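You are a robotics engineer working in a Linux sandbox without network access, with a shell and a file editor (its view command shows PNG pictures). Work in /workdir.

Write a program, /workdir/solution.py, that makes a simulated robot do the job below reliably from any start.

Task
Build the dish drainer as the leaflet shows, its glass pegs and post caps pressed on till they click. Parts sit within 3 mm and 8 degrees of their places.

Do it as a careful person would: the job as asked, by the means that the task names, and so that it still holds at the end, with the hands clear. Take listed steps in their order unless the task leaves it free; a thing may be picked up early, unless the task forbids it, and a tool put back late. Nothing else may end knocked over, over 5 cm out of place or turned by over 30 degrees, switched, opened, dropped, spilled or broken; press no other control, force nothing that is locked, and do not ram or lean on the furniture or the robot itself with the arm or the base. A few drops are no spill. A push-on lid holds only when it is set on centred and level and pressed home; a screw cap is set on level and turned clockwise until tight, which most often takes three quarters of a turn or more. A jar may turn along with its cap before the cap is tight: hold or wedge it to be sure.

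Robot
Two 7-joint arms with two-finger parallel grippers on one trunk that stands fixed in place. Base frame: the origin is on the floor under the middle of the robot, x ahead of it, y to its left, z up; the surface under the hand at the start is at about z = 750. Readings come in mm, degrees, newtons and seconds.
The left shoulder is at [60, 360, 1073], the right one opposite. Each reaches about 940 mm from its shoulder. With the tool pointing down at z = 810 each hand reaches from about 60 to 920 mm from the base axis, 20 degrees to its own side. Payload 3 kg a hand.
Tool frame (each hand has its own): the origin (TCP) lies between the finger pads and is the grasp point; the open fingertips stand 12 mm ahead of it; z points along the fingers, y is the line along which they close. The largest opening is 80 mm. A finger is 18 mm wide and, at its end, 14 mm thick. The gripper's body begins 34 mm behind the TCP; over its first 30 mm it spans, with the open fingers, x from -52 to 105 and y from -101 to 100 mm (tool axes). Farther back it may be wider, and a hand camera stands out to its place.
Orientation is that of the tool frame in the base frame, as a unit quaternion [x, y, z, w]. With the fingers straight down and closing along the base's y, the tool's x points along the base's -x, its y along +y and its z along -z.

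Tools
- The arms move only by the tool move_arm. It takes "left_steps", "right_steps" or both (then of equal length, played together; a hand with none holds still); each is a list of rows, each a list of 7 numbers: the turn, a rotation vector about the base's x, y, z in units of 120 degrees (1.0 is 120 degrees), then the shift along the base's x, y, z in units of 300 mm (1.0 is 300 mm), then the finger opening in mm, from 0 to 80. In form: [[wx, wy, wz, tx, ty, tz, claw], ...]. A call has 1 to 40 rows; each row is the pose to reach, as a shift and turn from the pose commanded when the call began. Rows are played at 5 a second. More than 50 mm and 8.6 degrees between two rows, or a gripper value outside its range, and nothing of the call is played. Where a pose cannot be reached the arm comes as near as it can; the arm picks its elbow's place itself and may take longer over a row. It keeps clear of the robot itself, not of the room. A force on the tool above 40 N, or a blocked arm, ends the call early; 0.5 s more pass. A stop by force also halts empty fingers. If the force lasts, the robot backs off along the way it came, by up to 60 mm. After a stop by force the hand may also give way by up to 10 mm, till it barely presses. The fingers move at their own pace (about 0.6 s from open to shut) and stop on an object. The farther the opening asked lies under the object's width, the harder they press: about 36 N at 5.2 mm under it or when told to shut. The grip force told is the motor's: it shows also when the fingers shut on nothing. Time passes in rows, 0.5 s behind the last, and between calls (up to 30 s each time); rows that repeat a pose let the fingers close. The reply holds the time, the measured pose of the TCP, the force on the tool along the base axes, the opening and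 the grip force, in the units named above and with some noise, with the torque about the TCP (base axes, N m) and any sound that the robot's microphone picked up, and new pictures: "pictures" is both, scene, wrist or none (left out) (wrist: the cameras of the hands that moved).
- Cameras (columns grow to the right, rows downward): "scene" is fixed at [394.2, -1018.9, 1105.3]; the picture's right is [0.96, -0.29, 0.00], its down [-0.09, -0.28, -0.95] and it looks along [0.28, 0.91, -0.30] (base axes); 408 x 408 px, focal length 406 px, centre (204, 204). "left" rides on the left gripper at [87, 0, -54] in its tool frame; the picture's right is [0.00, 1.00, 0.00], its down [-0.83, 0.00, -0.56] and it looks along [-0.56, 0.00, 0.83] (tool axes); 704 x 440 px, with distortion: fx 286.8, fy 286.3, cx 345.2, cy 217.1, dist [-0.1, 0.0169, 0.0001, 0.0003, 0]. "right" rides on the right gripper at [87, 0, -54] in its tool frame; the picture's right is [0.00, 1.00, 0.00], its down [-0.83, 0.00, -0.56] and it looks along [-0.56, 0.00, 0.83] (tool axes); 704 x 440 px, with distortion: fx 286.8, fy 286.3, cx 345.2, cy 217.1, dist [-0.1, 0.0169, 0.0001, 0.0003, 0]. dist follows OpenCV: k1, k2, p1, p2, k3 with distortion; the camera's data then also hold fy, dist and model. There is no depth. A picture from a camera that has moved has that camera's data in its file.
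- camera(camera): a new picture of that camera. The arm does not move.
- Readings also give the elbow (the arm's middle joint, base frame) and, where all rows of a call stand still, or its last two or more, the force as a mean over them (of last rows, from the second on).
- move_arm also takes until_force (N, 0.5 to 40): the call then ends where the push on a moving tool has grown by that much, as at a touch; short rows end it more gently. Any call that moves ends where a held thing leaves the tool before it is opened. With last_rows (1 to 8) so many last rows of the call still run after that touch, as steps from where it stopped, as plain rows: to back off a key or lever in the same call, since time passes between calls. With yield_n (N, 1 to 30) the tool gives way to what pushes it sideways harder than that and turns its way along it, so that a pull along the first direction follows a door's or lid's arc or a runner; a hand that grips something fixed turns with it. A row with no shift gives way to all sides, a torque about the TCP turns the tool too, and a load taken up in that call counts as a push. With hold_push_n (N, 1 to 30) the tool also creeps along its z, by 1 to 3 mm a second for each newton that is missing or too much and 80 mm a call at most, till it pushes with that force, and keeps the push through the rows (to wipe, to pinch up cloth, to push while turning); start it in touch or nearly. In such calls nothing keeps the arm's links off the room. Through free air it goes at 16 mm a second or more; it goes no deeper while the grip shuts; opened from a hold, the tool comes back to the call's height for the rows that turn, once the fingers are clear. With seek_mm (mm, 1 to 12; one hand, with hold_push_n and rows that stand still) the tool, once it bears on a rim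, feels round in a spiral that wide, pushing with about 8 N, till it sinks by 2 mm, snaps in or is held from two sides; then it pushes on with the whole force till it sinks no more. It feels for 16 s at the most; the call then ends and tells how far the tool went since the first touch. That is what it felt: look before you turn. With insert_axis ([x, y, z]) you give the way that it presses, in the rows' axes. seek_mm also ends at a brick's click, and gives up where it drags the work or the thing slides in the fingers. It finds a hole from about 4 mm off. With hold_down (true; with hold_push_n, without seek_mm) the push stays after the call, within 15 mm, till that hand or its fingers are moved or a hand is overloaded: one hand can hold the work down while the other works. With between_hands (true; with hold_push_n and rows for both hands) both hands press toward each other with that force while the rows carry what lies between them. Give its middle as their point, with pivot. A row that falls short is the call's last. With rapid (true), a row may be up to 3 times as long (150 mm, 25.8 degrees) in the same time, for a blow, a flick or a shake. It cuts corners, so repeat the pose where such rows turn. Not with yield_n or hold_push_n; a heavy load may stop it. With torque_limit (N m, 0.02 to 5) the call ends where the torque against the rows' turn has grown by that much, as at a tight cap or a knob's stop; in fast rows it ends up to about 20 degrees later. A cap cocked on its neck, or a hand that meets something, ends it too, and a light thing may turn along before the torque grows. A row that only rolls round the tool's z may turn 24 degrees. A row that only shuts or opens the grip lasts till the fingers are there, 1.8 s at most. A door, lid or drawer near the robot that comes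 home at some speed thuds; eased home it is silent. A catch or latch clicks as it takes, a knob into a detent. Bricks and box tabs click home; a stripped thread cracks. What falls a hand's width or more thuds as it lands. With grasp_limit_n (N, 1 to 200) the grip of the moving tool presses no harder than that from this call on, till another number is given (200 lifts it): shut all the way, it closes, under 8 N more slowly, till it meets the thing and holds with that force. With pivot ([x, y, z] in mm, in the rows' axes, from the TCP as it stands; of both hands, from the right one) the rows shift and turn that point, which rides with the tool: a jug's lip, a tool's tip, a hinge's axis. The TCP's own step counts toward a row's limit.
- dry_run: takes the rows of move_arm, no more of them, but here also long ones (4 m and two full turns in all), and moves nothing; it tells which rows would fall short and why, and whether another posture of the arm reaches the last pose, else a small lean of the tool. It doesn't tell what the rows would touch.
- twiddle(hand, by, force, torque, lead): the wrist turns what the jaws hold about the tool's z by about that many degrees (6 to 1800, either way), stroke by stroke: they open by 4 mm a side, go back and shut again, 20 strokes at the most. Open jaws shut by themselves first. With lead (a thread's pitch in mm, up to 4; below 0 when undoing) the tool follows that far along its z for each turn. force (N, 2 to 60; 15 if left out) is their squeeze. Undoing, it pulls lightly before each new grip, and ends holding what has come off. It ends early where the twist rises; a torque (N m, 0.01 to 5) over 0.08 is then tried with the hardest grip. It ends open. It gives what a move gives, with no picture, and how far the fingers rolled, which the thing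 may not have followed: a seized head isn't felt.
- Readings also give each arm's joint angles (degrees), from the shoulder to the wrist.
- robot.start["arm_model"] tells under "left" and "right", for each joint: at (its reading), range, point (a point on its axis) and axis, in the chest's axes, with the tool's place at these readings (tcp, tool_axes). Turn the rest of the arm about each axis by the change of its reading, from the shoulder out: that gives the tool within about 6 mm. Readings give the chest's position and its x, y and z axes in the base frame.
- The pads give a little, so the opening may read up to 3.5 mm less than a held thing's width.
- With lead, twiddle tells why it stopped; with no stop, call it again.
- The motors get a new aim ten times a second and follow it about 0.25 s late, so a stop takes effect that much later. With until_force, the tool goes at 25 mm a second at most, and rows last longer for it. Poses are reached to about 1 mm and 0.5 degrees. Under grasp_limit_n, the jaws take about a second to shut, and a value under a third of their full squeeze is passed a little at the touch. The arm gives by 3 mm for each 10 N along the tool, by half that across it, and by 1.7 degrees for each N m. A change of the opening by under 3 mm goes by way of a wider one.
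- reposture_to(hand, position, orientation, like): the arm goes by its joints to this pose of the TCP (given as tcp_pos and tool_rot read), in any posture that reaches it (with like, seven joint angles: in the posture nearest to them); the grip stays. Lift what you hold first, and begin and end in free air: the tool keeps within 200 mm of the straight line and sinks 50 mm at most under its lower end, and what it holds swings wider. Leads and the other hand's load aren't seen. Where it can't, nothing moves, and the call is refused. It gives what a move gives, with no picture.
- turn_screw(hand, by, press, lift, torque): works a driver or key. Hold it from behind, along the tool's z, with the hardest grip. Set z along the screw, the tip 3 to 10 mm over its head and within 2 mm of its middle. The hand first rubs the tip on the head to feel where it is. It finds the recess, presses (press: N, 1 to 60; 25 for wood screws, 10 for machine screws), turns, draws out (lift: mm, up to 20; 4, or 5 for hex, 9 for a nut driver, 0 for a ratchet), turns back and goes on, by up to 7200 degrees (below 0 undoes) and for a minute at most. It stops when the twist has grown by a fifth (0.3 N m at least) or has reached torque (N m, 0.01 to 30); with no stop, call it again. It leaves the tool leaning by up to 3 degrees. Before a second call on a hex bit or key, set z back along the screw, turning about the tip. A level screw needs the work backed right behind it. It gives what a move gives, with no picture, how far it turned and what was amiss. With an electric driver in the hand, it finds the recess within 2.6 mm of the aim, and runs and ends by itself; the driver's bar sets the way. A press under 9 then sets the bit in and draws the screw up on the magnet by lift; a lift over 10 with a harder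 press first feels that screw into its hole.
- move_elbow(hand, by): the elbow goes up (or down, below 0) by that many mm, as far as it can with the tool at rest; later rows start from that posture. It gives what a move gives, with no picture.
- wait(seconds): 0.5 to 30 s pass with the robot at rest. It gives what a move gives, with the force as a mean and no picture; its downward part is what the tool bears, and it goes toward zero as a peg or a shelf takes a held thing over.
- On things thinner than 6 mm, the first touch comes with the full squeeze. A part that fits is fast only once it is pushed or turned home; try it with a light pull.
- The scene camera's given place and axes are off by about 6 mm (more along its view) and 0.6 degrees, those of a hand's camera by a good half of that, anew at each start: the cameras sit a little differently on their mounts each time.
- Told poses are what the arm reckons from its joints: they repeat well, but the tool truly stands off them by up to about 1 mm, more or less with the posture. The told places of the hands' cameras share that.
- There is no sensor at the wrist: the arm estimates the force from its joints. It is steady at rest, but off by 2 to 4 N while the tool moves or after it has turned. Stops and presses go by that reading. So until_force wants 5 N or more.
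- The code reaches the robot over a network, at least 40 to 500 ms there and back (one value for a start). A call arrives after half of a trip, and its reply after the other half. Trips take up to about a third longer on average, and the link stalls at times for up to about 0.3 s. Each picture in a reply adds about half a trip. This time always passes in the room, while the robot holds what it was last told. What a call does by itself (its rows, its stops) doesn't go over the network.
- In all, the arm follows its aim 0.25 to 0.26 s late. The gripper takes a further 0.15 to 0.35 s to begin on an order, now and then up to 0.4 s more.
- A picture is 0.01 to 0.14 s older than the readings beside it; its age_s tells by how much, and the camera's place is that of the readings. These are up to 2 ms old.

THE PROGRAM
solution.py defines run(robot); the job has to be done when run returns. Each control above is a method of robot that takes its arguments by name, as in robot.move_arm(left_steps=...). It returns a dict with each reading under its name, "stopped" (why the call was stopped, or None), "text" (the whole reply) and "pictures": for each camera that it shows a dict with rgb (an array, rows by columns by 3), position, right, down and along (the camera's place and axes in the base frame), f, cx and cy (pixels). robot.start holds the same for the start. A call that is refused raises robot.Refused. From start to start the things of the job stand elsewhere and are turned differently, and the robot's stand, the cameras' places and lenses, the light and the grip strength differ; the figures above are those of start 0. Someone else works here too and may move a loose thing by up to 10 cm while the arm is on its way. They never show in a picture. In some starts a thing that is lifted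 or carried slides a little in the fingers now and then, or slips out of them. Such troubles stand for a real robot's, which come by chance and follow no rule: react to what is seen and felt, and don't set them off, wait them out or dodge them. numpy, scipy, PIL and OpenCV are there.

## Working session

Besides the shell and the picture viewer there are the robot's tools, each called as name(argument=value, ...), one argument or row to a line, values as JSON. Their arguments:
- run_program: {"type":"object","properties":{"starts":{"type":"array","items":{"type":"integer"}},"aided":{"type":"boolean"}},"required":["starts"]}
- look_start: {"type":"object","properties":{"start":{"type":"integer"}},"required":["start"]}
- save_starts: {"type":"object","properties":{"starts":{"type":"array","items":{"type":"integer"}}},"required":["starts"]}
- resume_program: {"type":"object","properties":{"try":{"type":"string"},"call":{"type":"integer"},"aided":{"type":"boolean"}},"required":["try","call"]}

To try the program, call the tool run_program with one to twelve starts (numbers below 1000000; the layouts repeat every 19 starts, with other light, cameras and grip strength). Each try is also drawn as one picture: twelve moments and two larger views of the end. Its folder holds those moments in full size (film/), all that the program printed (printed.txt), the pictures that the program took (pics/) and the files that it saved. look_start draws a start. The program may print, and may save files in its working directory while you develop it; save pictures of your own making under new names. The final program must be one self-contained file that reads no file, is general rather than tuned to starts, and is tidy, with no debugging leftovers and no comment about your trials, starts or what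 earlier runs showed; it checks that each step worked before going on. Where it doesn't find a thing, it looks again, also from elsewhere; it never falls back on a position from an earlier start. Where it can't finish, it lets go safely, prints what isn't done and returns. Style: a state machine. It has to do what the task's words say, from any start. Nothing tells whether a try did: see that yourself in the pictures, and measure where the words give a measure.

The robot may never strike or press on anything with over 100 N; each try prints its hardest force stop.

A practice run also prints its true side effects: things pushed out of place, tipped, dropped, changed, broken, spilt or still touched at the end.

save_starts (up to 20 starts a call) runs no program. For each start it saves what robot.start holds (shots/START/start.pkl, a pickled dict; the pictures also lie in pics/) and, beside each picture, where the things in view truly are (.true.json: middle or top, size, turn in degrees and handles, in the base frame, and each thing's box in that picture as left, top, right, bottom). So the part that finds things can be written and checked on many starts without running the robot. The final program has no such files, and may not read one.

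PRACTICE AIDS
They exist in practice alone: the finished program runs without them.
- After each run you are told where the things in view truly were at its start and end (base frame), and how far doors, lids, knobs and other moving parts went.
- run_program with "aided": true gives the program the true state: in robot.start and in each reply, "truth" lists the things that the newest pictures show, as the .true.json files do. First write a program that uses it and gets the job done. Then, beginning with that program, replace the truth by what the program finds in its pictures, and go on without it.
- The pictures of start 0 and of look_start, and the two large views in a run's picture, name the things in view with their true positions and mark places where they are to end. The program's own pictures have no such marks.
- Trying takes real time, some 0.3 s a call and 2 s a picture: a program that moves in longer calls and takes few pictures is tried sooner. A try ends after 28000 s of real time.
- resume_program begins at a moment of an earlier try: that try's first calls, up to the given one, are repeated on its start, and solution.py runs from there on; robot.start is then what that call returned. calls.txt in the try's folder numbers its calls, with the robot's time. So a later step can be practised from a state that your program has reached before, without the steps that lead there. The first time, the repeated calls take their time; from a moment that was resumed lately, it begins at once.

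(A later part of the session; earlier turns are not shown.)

View /workdir/view/a.png

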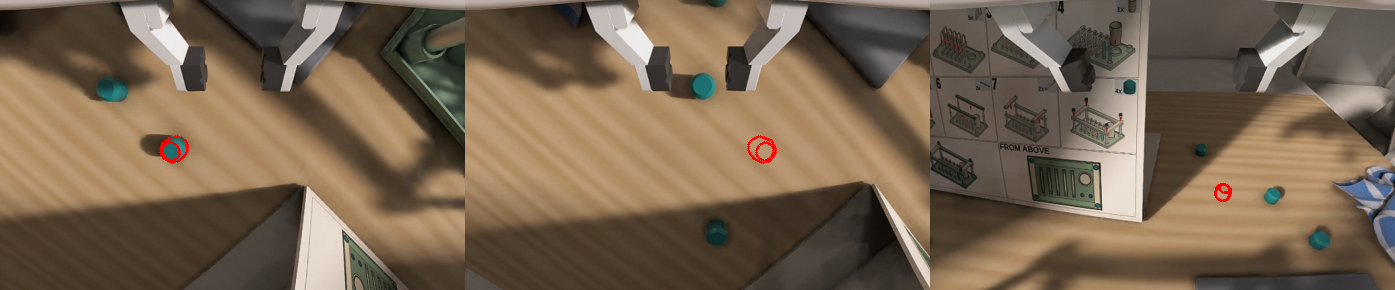

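```bash
cd /workdir && cat mk.sh && cat dev/hook.py | head -80 && wc -l src/*.py
```

```text
#!/bin/bash
cd /workdir
if [ "$1" = final ]; then cat src/*.py | grep -v -E '^\s+self\.(note|tried|quality) = ' > solution.py; else cat src/*.py dev/hook.py > solution.py; fi
python -c "import ast;ast.parse(open('solution.py').read())"


# ---- development only
import pickle,time,traceback,os
np.set_printoptions(precision=1,suppress=True,linewidth=250)
import resource
_SF=open('shots.pkl','wb');_SH=[];_LOG=open('log.txt','w');_J=[]
def _f(x):
    if isinstance(x,(list,tuple)):return '('+' '.join(map(_f,x))+')'
    if isinstance(x,np.ndarray):return '['+' '.join('%.1f'%v for v in x.ravel())+']'
    if isinstance(x,(float,np.floating)):return '%.2f'%x
    return str(x)
def _log(*a): _LOG.write(' '.join(map(_f,a))+'\n');_LOG.flush()
def _state(j):
    sc=j.scene;p=j.plan
    return dict(sought=j.sought and j.sought.name,spot=j.spot,base=sc.base,trays=[a for _,a in sc.trays],leaflet=[a for _,a in sc.leaflet],loose=[(q.kind.name,q.at,q.merit,q.moves) for q in sc.loose],
      fitted=[(k.name,[s is x for x in dict(STEPS)[k]].index(True)) for k,s in sc.fitted],cams={a.side:(a.camera.mount,a.camera.wood) for a in j.arms},
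      arms={a.side:(a.at,a.width,a.held_width) for a in j.arms},
      plan=p and dict(arm=p.arm.side,kind=p.part.kind.name,at=p.part.at,grasp=p.grasp,grip=p.grip,goal=p.goal,seat=p.seat,topples=p.topples,width=p.width,opening=p.opening))
_look=Arm.look
def _look2(s,*a):
    v=_look(s,*a);p=dict(s.reply['pictures'][s.side]);p['rgb']=cv2.imencode('.png',np.asarray(p['rgb']))[1]
    _SH.append(0);pickle.dump(dict(tag=_J[0].now,hand=s.side,pic=p,tool=v.tool,w=s.width,truth=s.reply.get('truth'),state=_state(_J[0])),_SF);_SF.flush();return v
Arm.look=_look2
_take=Arm._take;_N=[0]
def _take2(s,r):
    _N[0]+=1
    if r.get('heard') or (r['stopped'] and 'as much as was asked' not in r['stopped']): _log('   !',s.side,r['clock'],r.get('heard'),(r['stopped'] or '')[:130],r[s.side+'_tcp_pos'],r[s.side+'_gripper_width'])
    return _take(s,r)
Arm._take=_take2
_TR=open('trace.txt','w');_play=Arm.play
def _play2(s,path,**o):
    try:return _play(s,path,**o)
    finally:
        r=s.reply;_TR.write(' '.join(map(_f,[r['clock'],_J[0].now,s.side[0],len(path),path[-1][:3,3],'err',(s.at-path[-1])[:3,3],turn_of(s.at[:3,:3]@path[-1][:3,:3].T),'F',np.array(s.read('force')),'w',s.width,'q',np.round(s.read('joint angles')).astype(int).tolist(),{k:v for k,v in o.items() if k!='insert_axis'} or '',
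          [(k,str(v)[:90]) for k,v in r.items() if k not in s.robot.start and 'allow' not in k and 'mean' not in k and 'so far' not in k] or '']))+'\n');_TR.flush()
Arm.play=_play2
def _wrap(n):
    f=getattr(Job,n)
    def g(j):
        j.now=n;j.note='';j.scene.quality='';t=time.process_time();k=len(_SH);b=j.scene.base;r=None;L=list(j.scene.loose)
        try:
            if n=='choose' and max(a.reply['clock'] for a in j.arms)>TCAP:_log('SAID TIMECAP');return State.FINISH
            if n=='choose' and STOP and j.scene.due is STOP:return State.FINISH
            r=f(j)
            if n=='survey':pickle.dump(dict(ground=j.scene.ground,table=j.scene.table),_SF)
            return r
        finally:
            p=j.plan;x=[]
            if n=='choose' and p:x=['==',p.part.kind.name,p.arm.side,p.cost,p.part.centre,'->',p.goal[:3,3],'tilt',round(p.part.tilt),'HAUL' if p.hauls else 'seat' if p.seat is not None else 'TOPPLE' if p.topples else 'DOWN%d'%Part(p.part.kind,p.goal).tilt if p.width else 'DRAG','lean',round(float(lean(p.grasp))),round(float(lean(p.goal@p.grip)))]
            if n in('survey','search','look_round'):x=[(q.kind.name[-4:],q.centre.round().astype(int).tolist(),round(q.tilt),q.merit) for q in j.scene.loose if q not in L and (n!='survey' or q.kind not in PACKED or q.merit<.5 or q.tilt>3)]+['missing',[j.scene.missing(k) for k in KINDS]]
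            if b is not None and j.scene.base is not b:x+=['base',j.scene.quality,offset(b,j.scene.base)[[0,1,2,5]]]
            if x or j.note!='':_log(n,'#%d-%d'%(k,len(_SH)-1) if len(_SH)>k else '','t%d'%max(a.reply['clock'] for a in j.arms),'%.0fs'%(time.process_time()-t),j.note,*x)
    setattr(Job,n,g)
for _s in State:
    if _s is not State.DONE:_wrap(_s.name.lower())
_sb=Job.setback
import builtins
def print(*a): _log('SAID',*[str(x)[:110] for x in a])
def _sb2(j,w,s): return _sb(j,w,s)
Job.setback=_sb2
INJECT=dict(cap=1.5);TCAP=2800;STOP=None
def _inject(j):
    global SEARCHES,MOST_TRANSFERS
    SEARCHES=1
    rng=np.random.default_rng(int(abs(sum(j.robot.start['left_tcp_pos'])+np.asarray(j.robot.start['pictures']['left']['rgb']).sum())))
    todo=[(k,int(n)+1) for k,s in STEPS for n in rng.permutation(len(s))[:int(rng.random()+INJECT.get(k.name.split()[0 if k in RAILS else 1],0))]]
    _log('INJECT',[(k.name,n) for k,n in todo]);skipped=[];carry,finish,seats=Job.carry,Job.finish,Scene.open_seats
    Scene.open_seats=lambda s,k:[] if k in skipped else seats(s,k)
    def carry2(j):
        if j.plan.seat is None or (j.kind,len(j.scene.open_seats(j.kind))) not in todo:return carry(j)
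        todo.remove((j.kind,len(j.scene.open_seats(j.kind))));a=j.arm;j.now='inject';path=a.path([a.at,*j.route(a,j.over_goal(j.kind.depth+HOVER))],30)
        a.play(path[:int(rng.integers(3,len(path)))]);_log('SAID INJECTED',j.kind.name,j.held[:3,3]);a.open(a.width+6);a.play([a.at]*4);raise Dropped
    def finish2(j):
        due=next((k for k in KINDS if j.scene.open_seats(k)),None)
        if due not in(HOOP,PEG,CUP) or j.plan and j.arm.held_width:return finish(j)
        _log('SAID SKIPPED',due.name);skipped.append(due);j.setbacks=j.dead_ends=j.transfers=0;return State.CHOOSE
    Job.carry,Job.finish=carry2,finish2
def run(robot):
    j=Job(robot);_J.append(j)
    98 src/a_geometry.py
   169 src/b_shapes.py
   246 src/c_models.py
   487 src/d_vision.py
   534 src/e_scene.py
   221 src/f_arm.py
   508 src/g_plan.py
   567 src/h_job.py
  2830 total
```

```bash
cd /workdir && cat src/h_job.py
```

```text
# ---------------------------------------------------------------- the job

# Places (x, y, yaw) of the cameras for a look over the table, and for a second one from elsewhere.
SCANS = [
    {"right": [(470, -380, 0), (660, -380, 0), (660, -120, 0), (470, -120, 0)],
     "left": [(470, 120, 0), (660, 120, 0), (660, 330, 0), (470, 330, 0)]},
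    {"right": [(380, -470, -25), (570, -500, -25), (700, -250, 10), (400, -100, 25)],
     "left": [(380, 100, -25), (600, 30, -15), (700, 240, 10), (400, 320, 25)]},
]
FIRM = (0.8, 0.2, 0.8, 0.3, 0.5, 0.2)       # how well a part's place in the fingers is known, in the tool's axes
SHIFTED = (1.2, 0.2, 2, 0.3, 1.5, 0.2)      # the same once it is known to have shifted by about so much
SLID = (5, 0.3, 5, 1, 8, 0.3)               # the same after it has slid any way
TIPPED = (0, 0, 0, 0, 3, 0)                 # the same if it may have turned between the pads
AIMS = [(0, 0), (0, 0), (0.8, 0.8), (-0.8, -0.8)]       # where to aim, miss after miss
HOVER = 24                                  # how high above its mate a part is measured
PATIENCE = 30                               # setbacks before giving up
MOST_TRANSFERS = 90
PRESS_ROUNDS = 3
SEARCHES = 3                                # how often in a row the table is searched for a part to go on with


class State(Enum):
    SURVEY = auto()
    CHOOSE = auto()
    LOOK_ROUND = auto()
    SEARCH = auto()
    INSPECT = auto()
    DRAG = auto()
    HAUL = auto()
    GRASP = auto()
    CARRY = auto()
    ALIGN = auto()
    INSERT = auto()
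    PRESS_PEG = auto()
    BACK_OUT = auto()
    SET_DOWN = auto()
    RELEASE = auto()
    VERIFY = auto()
    WRAP_UP = auto()
    PRESS_CAP = auto()
    RECOVER = auto()
    FINISH = auto()
    DONE = auto()


class Job:
    """The state machine: each state is a method that does its step, checks it and names the next state."""

    def __init__(self, robot):
        self.robot = robot
        self.arms = [Arm(robot, "left"), Arm(robot, "right")]
        self.scene = Scene()
        self.planner = Planner(self.scene, self.arms)
        self.plan = None
        self.step = None            # the kind of part whose turn it is
        self.sought = None          # the kind of part to look for, and the spot where it was last
        self.spot = None
        self.misses = self.setbacks = self.transfers = self.dead_ends = self.presses = 0

    def run(self):
        state = State.SURVEY
        while state is not State.DONE:
            try:
                state = getattr(self, state.name.lower())()
            except Dropped:
                back = (self.plan.part.at - self.held)[:3, 3]
                self.lose(Part(self.kind, shifted(self.held, min(norm(back), 40) * unit(back))))
                state = self.setback(f"the {self.kind.name} slipped out of the fingers", State.RECOVER)
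            except (Blocked, self.robot.Refused) as trouble:
                state = State.DONE if state is State.FINISH else self.setback(trouble, State.RECOVER)

    def setback(self, what, state):
        print(f"Setback: {what}")
        self.setbacks += 1
        return state if self.setbacks < PATIENCE else State.FINISH

    def lose(self, part):
        self.sought, self.spot, self.step = part.kind, part.centre if part.origin is None else part.origin, None

    # ------------------------------------------------------------ moving and looking

    @property
    def arm(self):
        return self.plan.arm

    @property
    def kind(self):
        return self.plan.part.kind

    @property
    def held(self):
        """The pose of the part in the fingers."""
        return self.arm.at @ inverse(self.plan.grip)

    @property
    def gap(self):
        """How high the held part is above its goal."""
        return (self.held - self.plan.goal)[2, 3]

    @property
    def clicks_owed(self):
        """How many fitted parts have not been heard to click yet."""
        return sum(kind.clicks for kind, _ in self.scene.fitted) - sum(arm.clicks for arm in self.arms)

    def over_goal(self, height):
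        """The tool's pose that holds the part so far above its goal."""
        return shifted(self.plan.goal @ self.plan.grip, height * UP)

    def other(self, arm):
        return self.arms[arm is self.arms[0]]

    def surroundings(self, arm):
        other = self.other(arm)
        return self.scene.relief(more=other.bodies + ([(self.kind.hull, self.held)] if other.held_width else []))

    def route(self, arm, goal):
        load = apply(inverse(self.plan.grip), self.kind.hull.skin(10)) if arm.held_width else np.zeros((0, 3))
        bends = way_round(arm, self.scene, goal) if arm.held_width and self.kind is CAP and not self.misses else ()
        return route(arm, self.surroundings(arm), goal, load, bends)

    def can_travel(self, arm, goal):
        try:
            return arm.reaches(self.route(arm, goal))
        except (Blocked, self.robot.Refused):
            return False

    def travel(self, arm, goal):
        arm.move(*self.route(arm, goal), step=30 if arm.held_width else 45)
        arm.raise_elbow()

    def park(self, arm):
        if not arm.resting:
            self.travel(arm, arm.ready)
            arm.retire()

    def prepare(self):
        """Get the other arm out of the way, and the chosen one into a fresh posture."""
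        self.park(self.other(self.arm))
        if self.arm.winding > WOUND_UP:
            self.travel(self.arm, self.arm.ready)
            self.arm.unwind()

    def look(self, arm):
        return arm.look(self.other(arm).bodies)

    def scan(self, places):
        """Pictures of the whole table, from high above all that stands on it."""
        views = []
        for arm in self.arms:
            arm.opening = 80.0
            for x, y, yaw in places[arm.side]:
                arm.move(camera_pose((x, y, 1070), yaw, 22))
                views.append(self.look(arm))
            arm.move(arm.ready)
            arm.raise_elbow()
            arm.retire()
        return views

    def look_from(self, arm, at):
        """A picture from a pose, or from as near to it as the arm gets."""
        with suppress(OutOfReach):
            self.travel(arm, at)
        return self.look(arm)

    def close_views(self, arm, tool):
        """Pictures of the spot that lies between the fingers at a pose of the tool, one after the other."""
        return (self.look_from(arm, at) for at in close_poses(arm, self.surroundings(arm), tool))

    def views_round(self, arm, spot):
        """Pictures of a spot from above, from several sides."""
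        return [self.look_from(arm, at) for at in round_poses(arm, self.surroundings(arm), spot)]

    def side_views(self):
        """A picture of the held part by the other hand, if that can get a look at it."""
        watcher, points = self.other(self.arm), apply(self.held, self.kind.hull.skin(8))
        watcher.opening = 80.0
        screens = self.scene.bodies() + self.arm.bodies
        for at in side_poses(watcher, self.arm, self.surroundings(watcher), points, screens)[:6]:
            if self.can_travel(watcher, at):
                way = self.route(watcher, at)
                self.travel(watcher, at)
                view = self.look(watcher)
                watcher.move(*way[::-1])
                self.park(watcher)
                return [view]
        return []

    def locate_drainer(self, views):
        return self.scene.track_base(best_views(views, self.scene.base[:3, 3])) or self.scene.find_base(views)

    def fit_held(self, views, spread):
        """The pose in which the pictures show the held part, sought round about, and how well they show it."""
        shape, grip, screens = self.kind.shape, self.plan.grip, self.scene.bodies()
        at = search(shape, self.kind.colour, self.held, spread, views, screens, grip)
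        return fit_closely(shape, at, spread, views, screens, grip)

    def is_between_pads(self, at):
        """Whether the fingers could hold the part at a pose."""
        points = apply(inverse(self.arm.at) @ at, self.kind.hull.skin(2))
        return (np.abs(points[:, ::2] - (0, 1.5)) < (3, 8)).all(1).any()

    def gauge(self, views):
        """The pose of the held part, how well the pictures show it, and whether it has moved in the fingers."""
        ways = [-way * UP for way in (-3, *range(3, 31, 3))] + [way * self.arm.at[:3, 0] for way in (-6, -3, 3, 6)]
        starts = [(self.held, FIRM)] + [(shifted(self.held, way), SHIFTED) for way in ways]
        firm, *moved = [fit_closely(self.kind.shape, at, spread, views, self.scene.bodies(), self.plan.grip)
                        for at, spread in starts]
        moved = [entry for entry in (*moved, self.fit_held(views, SLID)) if self.is_between_pads(entry[0])]
        slid = max([firm, *moved], key=lambda entry: entry[1])
        self.note = [*self.note, firm[1], slid[1], offset(self.arm.at, slid[0] @ self.plan.grip)[[0, 2, 4]]]
        return (*slid, True) if slid[1] > firm[1] + 0.08 / len(views) else (*firm, False)

    def tipping(self, points):
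        """How far points of the held part seem to have risen, as it turned between the pads."""
        return (apply(self.fit_held([self.look(self.arm)], TIPPED)[0], points) - apply(self.held, points))[:, 2]

    def bear_down(self, owed):
        """From a touch, press ever harder until fewer clicks than so many are owed."""
        lowest = shifted(self.arm.at, -16 * UP)
        for force in (14, 20, 26):
            if self.clicks_owed >= owed and self.arm.read("force")[2] < 30:
                self.arm.touch(lowest, max(force - self.arm.read("force")[2], 5), step=1.5)
                self.note = *self.note, force, (self.arm.at - lowest)[:3, 3] - 16 * UP, self.arm.read("force")[2], self.clicks_owed

    def confirm_seat(self):
        """Look whether the part sits in its place; only then does it count as fitted."""
        part, seat, views = self.plan.part, self.plan.seat, []
        for view in self.close_views(self.arm, self.over_goal(0)):
            views.append(view)
            self.scene.track_base(views)
            due = Part(part.kind, nearest_alike(part.kind, self.scene.base @ seat, part.at))
            seen = due.fitted(views, (1.5, 1.5, 1.5, 2, 2, 1), self.scene.bodies(part))
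            self.note = *self.note, seen.merit, offset(due.at, seen.at)
            if self.clicks_owed < 0 if part.kind is PEG else seen.merit > LIKELY and self.scene.seat_of(seen) is seat:
                self.scene.mark_fitted(part, seat)
                return True
        return False

    # ------------------------------------------------------------ the states

    def survey(self):
        for arm in self.arms:
            arm.move(shifted(arm.at, (0, arm.sign * 300 - arm.at[1, 3], 0)), arm.rest)
        views = []
        for places in SCANS:
            views += self.scan(places)
            for arm in self.arms:
                calibrate_on_fingers(arm.camera, [view for view in views if view.camera is arm.camera])
            if self.scene.find_base(views):
                self.scene.base = calibrate_on_base(self.scene.base, views)
                self.scene.loose = []
                self.scene.chart_room(views)
                for kind in (HOOP, POST, PEG, LONG_RAIL, SHORT_RAIL, CUP, CAP):
                    self.scene.find(kind, views)
                if self.scene.is_certain():
                    break
        if self.scene.base is None:
            print("The drainer's base was not found.")
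            return State.FINISH
        return State.CHOOSE

    def choose(self):
        due = self.scene.due
        self.transfers += 1
        self.sought, self.spot, self.misses = None, None, 0
        if due is None or self.transfers > MOST_TRANSFERS or self.dead_ends > SEARCHES:
            return State.WRAP_UP
        self.plan = self.planner.emptying(due) or due is not self.step and self.planner.clearing(due)
        if not self.plan:
            self.step = due
            self.plan = self.scene.stock(due) and self.planner.next_transfer(due, self.scene.open_seats(due))
        self.dead_ends = 0 if self.plan else self.dead_ends + 1
        if self.plan:
            return State.HAUL if self.plan.hauls else State.INSPECT
        self.sought, self.spot = due, next((part.centre for part in self.scene.stock(due)), None)
        self.scene.loose = [part for part in self.scene.loose if part.kind is not due]
        return self.setback(f"no {due.name} is at hand", State.SEARCH if self.dead_ends <= SEARCHES else State.CHOOSE)

    def look_round(self):
        """Look for a lost part round about the spot where it was last."""
        self.arm.opening = 80.0
        views = self.views_round(self.arm, self.spot)
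        if len(views) > 1:
            self.scene.track_base(views)
            self.scene.find(self.sought, views, self.spot, SURE + 0.05, reach=260)
        return State.SEARCH if self.scene.missing(self.sought) else State.CHOOSE

    def search(self):
        """Look for a part all over the table."""
        for arm in self.arms:
            self.park(arm)
        views = []
        for places, least in zip(SCANS, (SURE, LIKELY)):
            views += self.scan(places)
            self.locate_drainer(views)
            self.scene.find(self.sought, views, self.spot, least)
            if not self.scene.missing(self.sought):
                return State.CHOOSE
        print(f"A {self.sought.name} was not found.")
        return State.CHOOSE

    def inspect(self):
        """Look at the chosen part from close by, and plan its grasp anew from there."""
        part = self.plan.part
        self.prepare()
        views = list(self.close_views(self.arm, self.plan.grasp))
        if self.scene.off_base(part.centre) < 0:
            self.scene.track_base(views)
        seen = self.scene.reviewed(part, views)
        self.note = seen.merit, offset(part.at, seen.at)
        if seen.merit < SURE + 0.08 * max(len(part.failed) - 1, 0):
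            self.scene.loose.remove(part)
            self.scene.ruled_out.append(part)
            self.lose(part)
            return self.setback(f"a {part.kind.name} is not where it was seen", State.LOOK_ROUND)
        before, part.at = part.at, nearest_alike(part.kind, seen.at, part.at)
        if self.plan.seat is not None and part.kind is not PEG and (seat := self.scene.seat_of(part)) is not None:
            self.scene.mark_fitted(part, seat)
            return State.CHOOSE
        if neighbour := self.scene.displaced(views, part):
            self.scene.loose.remove(neighbour)
            self.lose(neighbour)
            return self.setback(f"a {neighbour.kind.name} has been moved", State.LOOK_ROUND)
        relief, change = self.scene.relief(part), offset(before @ self.plan.grip, part.at @ self.plan.grip)
        choices = grasps(self.arm, relief, part).values() if self.plan.width else []
        if plan := best_transfer(choices, relief, alike(part.kind, self.plan.goal)):
            self.plan = replace(plan, seat=self.plan.seat, topples=self.plan.topples)
        elif norm(change[:3]) < 3 and norm(change[3:]) < 5:
            self.plan.grasp = nudged(self.plan.grasp, change)
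        else:
            return self.setback(f"a {part.kind.name} lies otherwise than it seemed", State.CHOOSE)
        return State.GRASP if self.plan.width else State.DRAG

    def drag(self):
        """Press the shut fingertips on the part and pull it to where there is room."""
        arm, plan = self.arm, self.plan
        arm.shut()
        self.travel(arm, shifted(plan.grasp, 20 * UP))
        if arm.touch(shifted(plan.grasp, -8 * UP), 6, step=2):
            low = shifted(arm.at, -2.5 * UP)
            arm.play(arm.path([arm.at, low, shifted(low, (self.over_goal(0) - plan.grasp)[:3, 3])], 4), until_force=20)
        arm.move(shifted(arm.at, 30 * UP), step=8)
        self.scene.loose.remove(plan.part)
        self.lose(Part(self.kind, plan.goal))
        return State.LOOK_ROUND

    def haul(self):
        """Slide the whole drainer over the table, by a part that is fitted in it."""
        arm, plan, scene = self.arm, self.plan, self.scene
        handle, way = inverse(scene.base) @ plan.grasp, (plan.goal - plan.part.at)[:3, 3]
        self.prepare()
        scene.track_base(list(self.close_views(arm, plan.grasp)))
        grasp = scene.base @ handle
        arm.open(plan.opening)
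        self.travel(arm, shifted(grasp, 40 * UP))
        if not arm.touch(grasp, 8):
            arm.shut()
            arm.touch(shifted(grasp, way), 25)
        arm.open(plan.opening)
        gone = (arm.at - grasp)[:3, 3] * (1, 1, 0)
        scene.base, scene.hauled = shifted(scene.base, gone), scene.hauled + gone
        arm.move(shifted(arm.at, 40 * UP), step=8)
        if self.locate_drainer(self.views_round(arm, scene.base[:3, 3])) and norm(gone - way) < 15:
            return State.CHOOSE
        return self.setback("the drainer did not slide as meant", State.CHOOSE)

    def grasp(self):
        arm, plan = self.arm, self.plan
        arm.open(plan.opening)
        top = apply(plan.part.at, self.kind.hull.skin(20))[:, 2].max()
        above = shifted(plan.grasp, max(top + 20 - plan.grasp[2, 3], 20) * UP)
        self.travel(arm, above)
        merit = plan.part.fitted([self.look(arm)], (1, 1, 1, 1, 1, 1), self.scene.bodies(plan.part)).merit
        self.note = [merit]
        if merit < 0.35 and not plan.part.failed:
            return self.miss_grasp("it has moved", above)
        arm.settle(above, within=1.0)
        if arm.touch(shifted(plan.grasp, 3.5 * UP), 8):
            return self.miss_grasp("the fingers met something on the way down", above)
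        arm.touch(plan.grasp, 6, step=1)
        arm.shut()
        if not -4 < arm.width - plan.width < 2.5:
            return self.miss_grasp(f"the fingers shut to {arm.width} mm", above)
        plan.grip = nudged(plan.grip, offset(plan.grasp, arm.at) * (1, 0, 1, 0, 1, 0))
        arm.held_width, plan.part.origin = arm.width, None
        self.scene.loose.remove(plan.part)
        arm.move(shifted(arm.at, 25 * UP), step=6)
        return State.CARRY

    def miss_grasp(self, what, above):
        self.plan.part.failed += (self.plan.grasp,)
        self.arm.open(self.plan.opening)
        self.arm.move(above, step=10)
        return self.setback(f"{self.kind.name}: {what}", State.INSPECT)

    def carry(self):
        if not self.other(self.arm).resting:
            self.travel(self.arm, self.arm.ready)
            self.park(self.other(self.arm))
        self.travel(self.arm, self.over_goal(self.kind.depth + HOVER))
        return State.SET_DOWN if self.plan.seat is None else State.ALIGN

    def put_back(self, why):
        """Return the held part to where it was taken, to grasp it anew."""
        self.plan.part.failed += (self.plan.grasp,)
        self.plan = replace(self.plan, seat=None, goal=self.plan.part.at)
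        return self.setback(why, State.CARRY)

    def align(self):
        """Measure the part against its seat; from the side as well, where one camera cannot tell."""
        if self.misses >= len(AIMS):
            return self.put_back(f"the {self.kind.name} does not go in")
        views, load = [self.look(self.arm)], [(self.kind.shape, self.held)]
        if not self.scene.track_base(views, load):
            self.locate_drainer(self.views_round(self.arm, self.scene.base[:3, 3]))
            self.plan.goal = nearest_alike(self.kind, self.scene.base @ self.plan.seat, self.plan.goal)
            self.misses += 1
            return self.setback("the drainer is not where it was", State.CARRY)
        held, quality, moved = self.gauge(views)
        if self.kind in RAILS or self.misses or moved or quality < CLEAR or self.plan.part.tilt > 12:
            views += self.side_views()
            self.scene.track_base(views, load)
            held = self.gauge(views)[0]
        self.plan.grip = inverse(held) @ self.arm.at
        seat = self.scene.seat_pose(self.kind, self.plan.seat, views, load)
        self.plan.goal = shifted(nearest_alike(self.kind, seat, held), (*AIMS[self.misses], 0))
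        return State.INSERT

    def insert(self):
        arm, depth = self.arm, self.kind.depth
        entered, lowest = (2.5, 1) if self.kind is CAP else (depth - 4, -6)
        ends = np.outer((-0.45, 0.45), (self.kind.size[0], 0, 0))
        touched = False
        arm.move(self.over_goal(depth + 10), self.over_goal(depth + 4), step=10)
        arm.settle(self.over_goal(depth + 3), apply(inverse(self.plan.grip), ends))
        if self.kind in RAILS:
            before = self.tipping(ends)
            touched = arm.touch(self.over_goal(depth - 10), 8)
            if not touched and max(self.tipping(ends) - before) > 4:
                return self.setback(f"one end of the {self.kind.name} missed its post", State.BACK_OUT)
        touched = touched or arm.touch(self.over_goal(lowest), 8)
        if entered < self.gap < depth + 2:
            self.note = *self.note, "wiggle", self.gap
            arm.wiggle(twist=0 if self.kind.is_round else 100 / self.kind.size[0])
            touched = arm.touch(self.over_goal(lowest), 6)
        self.note = *self.note, touched, offset(self.plan.goal, self.held), self.clicks_owed
        if self.gap > entered:
            return self.setback(f"the {self.kind.name} stopped {self.gap:.0f} mm above its seat", State.BACK_OUT)
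        return State.PRESS_PEG if self.kind is PEG else State.RELEASE

    def press_peg(self):
        """Press the peg home while the fingers hold it."""
        self.bear_down(0)
        return State.RELEASE

    def back_out(self):
        self.misses += 1
        self.arm.move(shifted(self.arm.at, (self.kind.depth + HOVER - self.gap) * UP), step=6)
        return State.ALIGN

    def set_down(self):
        views = [self.look(self.arm)]
        held, _, moved = self.gauge(views)
        if moved:
            held = self.gauge(views + self.side_views())[0]
        self.plan.grip = inverse(held) @ self.arm.at
        self.arm.move(self.over_goal(self.kind.depth + 10), step=10)
        self.arm.settle(self.over_goal(self.kind.depth + 5), within=1.0)
        self.arm.touch(self.over_goal(-5), 6, step=3)
        self.note = *self.note, self.gap
        return State.RELEASE

    def release(self):
        arm = self.arm
        self.plan.part.at = self.held
        self.scene.loose.append(self.plan.part)
        arm.open(self.plan.width + 8)
        top = apply(self.held, self.kind.hull.skin(20))[:, 2].max()
        back = nudged(arm.at, (0, 0, -15 * (lean(arm.at) > 35), 0, 0, 0))
        arm.move(back, back, shifted(back, max(top + 25 - back[2, 3], 25) * UP), step=10)
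        return State.VERIFY

    def verify(self):
        part = self.plan.part
        if self.plan.topples:
            self.scene.loose.remove(part)
            self.lose(part)
            return State.LOOK_ROUND
        if self.plan.seat is None:
            part.at, part.moves = Part(part.kind, self.plan.goal).levelled(self.scene.relief(part)).at, part.moves + 1
        elif not self.confirm_seat():
            return self.setback(f"the {part.kind.name} does not sit in its place", State.CHOOSE)
        return State.CHOOSE

    def wrap_up(self):
        """Slide the drainer back if it was moved, then go round the caps until all have clicked.
        They are pressed last, because up to then the frame can be opened for a part that falls into it."""
        scene = self.scene
        self.plan = self.planner.hauling([-scene.hauled]) if norm(scene.hauled) > 20 else None
        if self.plan:
            return State.HAUL
        seats = [seat for seat in dict(STEPS)[CAP] if any(seat is taken for _, taken in scene.fitted)]
        if self.clicks_owed <= 0 or self.presses >= PRESS_ROUNDS * len(seats):
            return State.FINISH
        seat = seats[self.presses % len(seats)]
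        self.presses += 1
        cap = scene.mark_loose(CAP, seat)
        self.plan = self.planner.direct(scene.relief(cap), cap, [seat])[0]
        return State.PRESS_CAP if self.plan else self.setback("a post cap is out of reach", State.CHOOSE)

    def press_cap(self):
        """Press the cap home with the tips of the shut fingers."""
        arm, tool = self.arm, self.over_goal(0)
        self.prepare()
        if not self.confirm_seat():
            return self.setback("a post cap is no longer in its place", State.CHOOSE)
        owed, top = self.clicks_owed, apply(self.scene.base @ self.plan.seat, CAP.size[2] * UP)
        tips = apply(tool, finger_shape(0).skin(4))
        contact = shifted(tool, top - tips[tips[:, 2] < tips[:, 2].min() + 1].mean(0))
        arm.shut()
        self.travel(arm, shifted(contact, 20 * UP))
        arm.move(shifted(contact, 7 * UP), step=7)
        arm.settle(shifted(contact, 6 * UP), within=1.0)
        if arm.touch(shifted(contact, -10 * UP), 6, step=2):
            self.note = *self.note, (arm.at - contact)[:3, 3], self.clicks_owed
            self.bear_down(owed)
        arm.move(shifted(arm.at, 10 * UP), shifted(contact, 40 * UP), step=8)
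        return State.WRAP_UP

    def recover(self):
        """Get clear after a stop or a slip, and take up the work from what is there now."""
        for arm in self.arms:
            arm.play([arm.at])
            if not arm.resting:
                height = TABLE + (300 if arm.winding > WOUND_TIGHT else 230)
                arm.play(arm.path([arm.at, shifted(arm.at, max(height - arm.at[2, 3], 0) * UP)], 15))
            if arm.winding > WOUND_TIGHT:
                with suppress(self.robot.Refused):
                    arm.unwind()
        if self.scene.ground is None:
            return State.SURVEY
        if not self.plan:
            return State.CHOOSE
        if self.arm.held_width:
            self.misses += 1
            return State.CARRY
        self.plan.part.failed += (self.plan.grasp,)
        return State.LOOK_ROUND if self.sought else State.CHOOSE

    def finish(self):
        """Put back what is still held, and take the hands away."""
        for kind in KINDS:
            if self.scene.open_seats(kind):
                print(f"Not done: {len(self.scene.open_seats(kind))} x {kind.name}")
        if self.plan and self.arm.held_width:
            above = shifted(self.plan.grasp, 40 * UP)
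            self.travel(self.arm, above)
            self.arm.touch(self.plan.grasp, 6)
            self.arm.open(self.plan.opening)
            self.arm.move(above, step=10)
        for arm in self.arms:
            self.park(arm)
        return State.DONE


def run(robot):
    Job(robot).run()
```

```bash
cd /workdir && cat src/f_arm.py && sed -n 80,200p dev/hook.py && cat dev/ed.py
```

```text
# ---------------------------------------------------------------- the arms

DOWN = np.diag([-1.0, 1.0, -1.0])
WOUND_UP, WOUND_TIGHT = 75, 155


class Blocked(Exception):
    """A move ended short of its goal."""


class OutOfReach(Blocked):
    """It did so because of the arm's own limits."""


class Dropped(Exception):
    """The fingers have lost what they held."""


def tool_pose(position, yaw=0.0, pitch=0.0):
    """At yaw 0 the camera looks ahead; pitch turns it further down."""
    return pose(position, turn((0, 0, yaw)) @ turn((0, pitch, 0)) @ DOWN)


def camera_pose(position, yaw, pitch):
    """The tool's pose that puts its camera at a position."""
    return tool_pose(position, yaw, pitch) @ pose(-Camera.NOMINAL[:3, 3])


def excess(value, easy, limit):
    """A cost that grows from nothing at easy, and is endless beyond the limit."""
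    share = np.maximum((value - easy) / (limit - easy), 0)
    return np.where(share > 1, np.inf, 2 * share ** 2)


class Arm:
    """One arm with its gripper and camera."""

    def __init__(self, robot, side):
        self.robot, self.side, self.sign = robot, side, 1 if side == "left" else -1
        self.shoulder = np.add(robot.start["chest position"], robot.start["arm_model"][side]["point"][0])
        self.rest = tool_pose((300, self.sign * 380, 1050))
        self.ready = tool_pose((510, self.sign * 360, 1010))    # unfolded far enough to turn the tool
        self.camera = Camera()
        self.reply = robot.start
        self.first_angles = self.read("joint angles")
        self.bias = np.eye(4)
        self.opening = 80.0
        self.held_width = 0.0
        self.clicks = 0         # catches that were heard to take, less those that came undone

    def read(self, name):
        return self.reply[f"{self.side}_{name}"]

    @property
    def reading(self):
        return pose(self.read("tcp_pos"), Rotation.from_quat(self.read("tool_rot")).as_matrix())

    @property
    def at(self):
        return self.reading @ self.bias

    @property
    def width(self):
        return self.read("gripper_width")

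    @property
    def resting(self):
        return bool(distance(self.at, self.rest) < 20)

    @property
    def winding(self):
        """How far the shoulder is wound up, as it gets by many turns the same way round."""
        return np.abs(self.read("joint angles"))[[0, 2]].max()

    @property
    def bodies(self):
        """The hand and the wrist as (shape, pose)."""
        wrist = Shape()
        for x, y, z in self.posture(self.at[None])[1][0]:
            wrist.cylinder(x, y, z, z + 40, 40)
        return [(HAND, self.at), (finger_shape(self.width), self.at), (wrist, np.eye(4))]

    def span(self, x, y):
        return np.hypot(x - self.shoulder[0], y - self.shoulder[1])

    def posture(self, poses):
        """For each pose of the tool, how awkward it is with the elbow up, and points round the wrist and elbow."""
        z = poses[:, :3, 2]
        head = poses[:, :3, 3] - 207 * z - self.shoulder
        outward = unit(head * [1, 1, 0])
        link = radial = unit(outward - z * dot(outward, z)[:, None])
        for _ in range(8):
            wrist = head - 88 * link
            span, outward = norm(wrist), unit(wrist * [1, 1, 0])
            slope = np.arccos(np.clip((span ** 2 + 392.8 ** 2 - 326.6 ** 2) / (785.6 * span), -1, 1))
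            slope = (slope - np.arcsin(wrist[:, 2] / span))[:, None]
            forearm = np.cos(slope + 0.21) * outward - np.sin(slope + 0.21) * UP
            across = forearm - z * dot(forearm, z)[:, None]
            link = unit(link + unit(across) * np.sign(dot(across, radial))[:, None])
        side, hinge = np.cross(UP, outward), np.cross(link, z)
        bend = np.degrees(np.arctan2(dot(forearm, link), dot(forearm, z)))
        roll = np.degrees(np.arccos(np.clip(dot(side, hinge), -1, 1)))
        twist = -self.sign * np.degrees(np.arctan2(dot(poses[:, :3, 0], hinge), -dot(poses[:, :3, 0], link)))
        cost = (excess(span, 620, 708) + excess(span, 340, 225) + 3 * excess(bend, 25, -22) + excess(roll, 20, 85)
                + excess(np.abs((twist + 225) % 360 - 180), 100, 146)
                + excess(norm((head + self.shoulder)[:, :2] - self.rest[:2, 3] * (1, -1)), 340, 250))
        elbow = wrist - 392.8 * (np.cos(slope) * outward - np.sin(slope) * UP) - 170 * side * dot(z, side)[:, None]
        points = [wrist + self.sign * out * hinge - drop * UP for out in (-135, -60, 0, 65) for drop in (0, 58)]
        points += [head, elbow + 115 * side, (elbow + wrist) / 2 + 75 * side]
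        return cost, np.stack(points, 1) + self.shoulder

    def path(self, poses, step=45.0):
        """Poses no more than a row apart that lead through the given ones, round the way that the wrist allows."""
        keys = []
        for at in poses:
            lean = swing(-UP, at[:3, 2])
            bearing = np.degrees(np.arctan2(*(at[:3, 3] - self.shoulder)[1::-1])) - 45 * self.sign
            yaw = bearing + (heading(lean.T @ at[:3, :3] @ DOWN) - bearing + 180) % 360 - 180
            keys.append(np.r_[at[:3, 3], turn_of(lean), yaw])
        between = []
        for a, b in zip(keys, keys[1:]):
            count = max(norm((b - a)[:3]) / step, (norm((b - a)[3:6]) + abs(b[6] - a[6])) / 8)
            between.extend(np.linspace(a, b, int(count) + 2)[1:])
        return [pose(key[:3], turn(key[3:6]) @ turn((0, 0, key[6])) @ DOWN) for key in between]

    def _steps(self, path):
        start = self.at
        rows = [[*turn_of(at[:3, :3] @ start[:3, :3].T) / 120, *(at - start)[:3, 3] / 300, self.opening] for at in path]
        return {f"{self.side}_steps": np.array(rows).tolist()}

    def _take(self, reply):
        self.reply = reply
        heard = str(reply.get("heard"))
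        self.clicks += heard.count("snap") + heard.count("click") - heard.count("pop")
        if self.held_width and self.width < 2:
            self.held_width = 0.0
            raise Dropped

    def play(self, path, **options):
        """Send a path; false if it was stopped."""
        for first in range(0, len(path), 22):
            self._take(self.robot.move_arm(**self._steps(path[first:first + 22]), **options))
            if self.reply["stopped"]:
                return False
        return True

    def reaches(self, poses):
        rows = [at for leg in zip([self.at, *poses], poses) for at in self.path(leg)[::-3][::-1]]
        return "fall short" not in self.robot.dry_run(**self._steps(rows))["text"]

    def move(self, *poses, step=45.0):
        for way in (poses, poses[-1:]):
            if not self.play(self.path([self.at, *way], step)):
                raise Blocked(self.reply["stopped"])
            miss = offset(self.at, poses[-1])
            if norm(miss[:3]) < 6 and norm(miss[3:]) < 3:
                return
            if norm(self.read("force")) > 10:
                raise Blocked(f"the {self.side} hand met something")
            if norm(miss[:3]) > 20:
                break
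        raise OutOfReach(f"the {self.side} arm fell short")

    def touch(self, goal, force, step=4.0):
        """Move slowly until the goal or a touch; true at a touch."""
        return not self.play(self.path([self.at, goal], step), until_force=force)

    def wiggle(self, twist):
        """Bear down lightly and circle, so that a part that stands on a chamfer slides in."""
        low = shifted(self.at, -2.5 * UP)
        phases = np.linspace(0, 4 * np.pi, 19)
        radii = 2.2 * np.sqrt(np.abs(np.sin(phases / 4)))
        self.play([low] + [flat(*low[:3, 3] + radius * np.array([np.cos(phase), np.sin(phase), 0]),
                                twist * np.sin(1.5 * phase)) @ pose(rotation=low[:3, :3])
                           for radius, phase in zip(radii, phases)])

    def settle(self, goal, points=((0, 0, 0),), within=0.5):
        """Correct the pose until points that ride with the tool stand over their places."""
        for _ in range(5):
            if norm((apply(self.at, points) - apply(goal, points)) * [1, 1, 0.5]).max() < within:
                return
            self.play([nudged(self.at, 0.65 * offset(self.at, goal))] * 2)

    def raise_elbow(self):
        """The elbow stays where earlier moves left it; put it back on top."""
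        side = unit(np.cross(UP, apply(self.at, (0, 0, -207)) - self.shoulder))
        if abs(dot(side, self.read("elbow") - self.shoulder)) > 35 and abs(dot(side, self.at[:3, 2])) < 0.2:
            self._take(self.robot.move_elbow(hand=self.side, by=200))

    def unwind(self):
        """Go by the joints to a posture like the first one."""
        self._take(self.robot.reposture_to(hand=self.side, position=self.ready[:3, 3].tolist(),
                                           orientation=Rotation.from_matrix(DOWN).as_quat().tolist(),
                                           like=self.first_angles))

    def retire(self):
        """From the ready pose to the one of rest."""
        if self.winding > WOUND_UP:
            self.unwind()
        self.move(self.rest)

    def open(self, opening):
        self.opening, self.held_width = float(min(opening, 80)), 0.0
        for _ in range(3):
            self.play([self.at] * 2)
            if abs(self.width - self.opening) < 1.5:
                return

    def shut(self):
        self.opening = 0.0
        self.play([self.at] * 3)

    def look(self, screens=()):
        self.play([self.at] * 2, pictures="wrist")
        picture = self.reply["pictures"][self.side]
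        axes = Rotation.from_matrix(np.transpose([picture[name] for name in ("right", "down", "along")])).as_matrix()
        told = pose(picture["position"], axes) @ inverse(Camera.NOMINAL)
        self.bias = inverse(self.reading) @ pose((told + self.reading)[:3, 3] / 2, told[:3, :3])
        return View(self.camera, picture, self.at, self.width, screens)


    j=Job(robot);_J.append(j)
    if INJECT:_inject(j)
    try:j.run()
    except Exception:_log(traceback.format_exc());builtins.print(traceback.format_exc()[-300:])
    finally:
        _SF.close();builtins.print('rss',resource.getrusage(0).ru_maxrss//1024,'cpu %.0f'%time.process_time(),'pics',len(_SH),'fitted',len(j.scene.fitted),'setbacks',j.setbacks)
def sub(f,a,b):
    f='/workdir/'+f;s=open(f).read();assert s.count(a)==1,(f,a,s.count(a));open(f,'w').write(s.replace(a,b))
def span(f,a,b,new):
    f='/workdir/'+f;s=open(f).read();i=s.index(a);j=s.index(b,i+1) if b else len(s);open(f,'w').write(s[:i]+new+s[j:])
```

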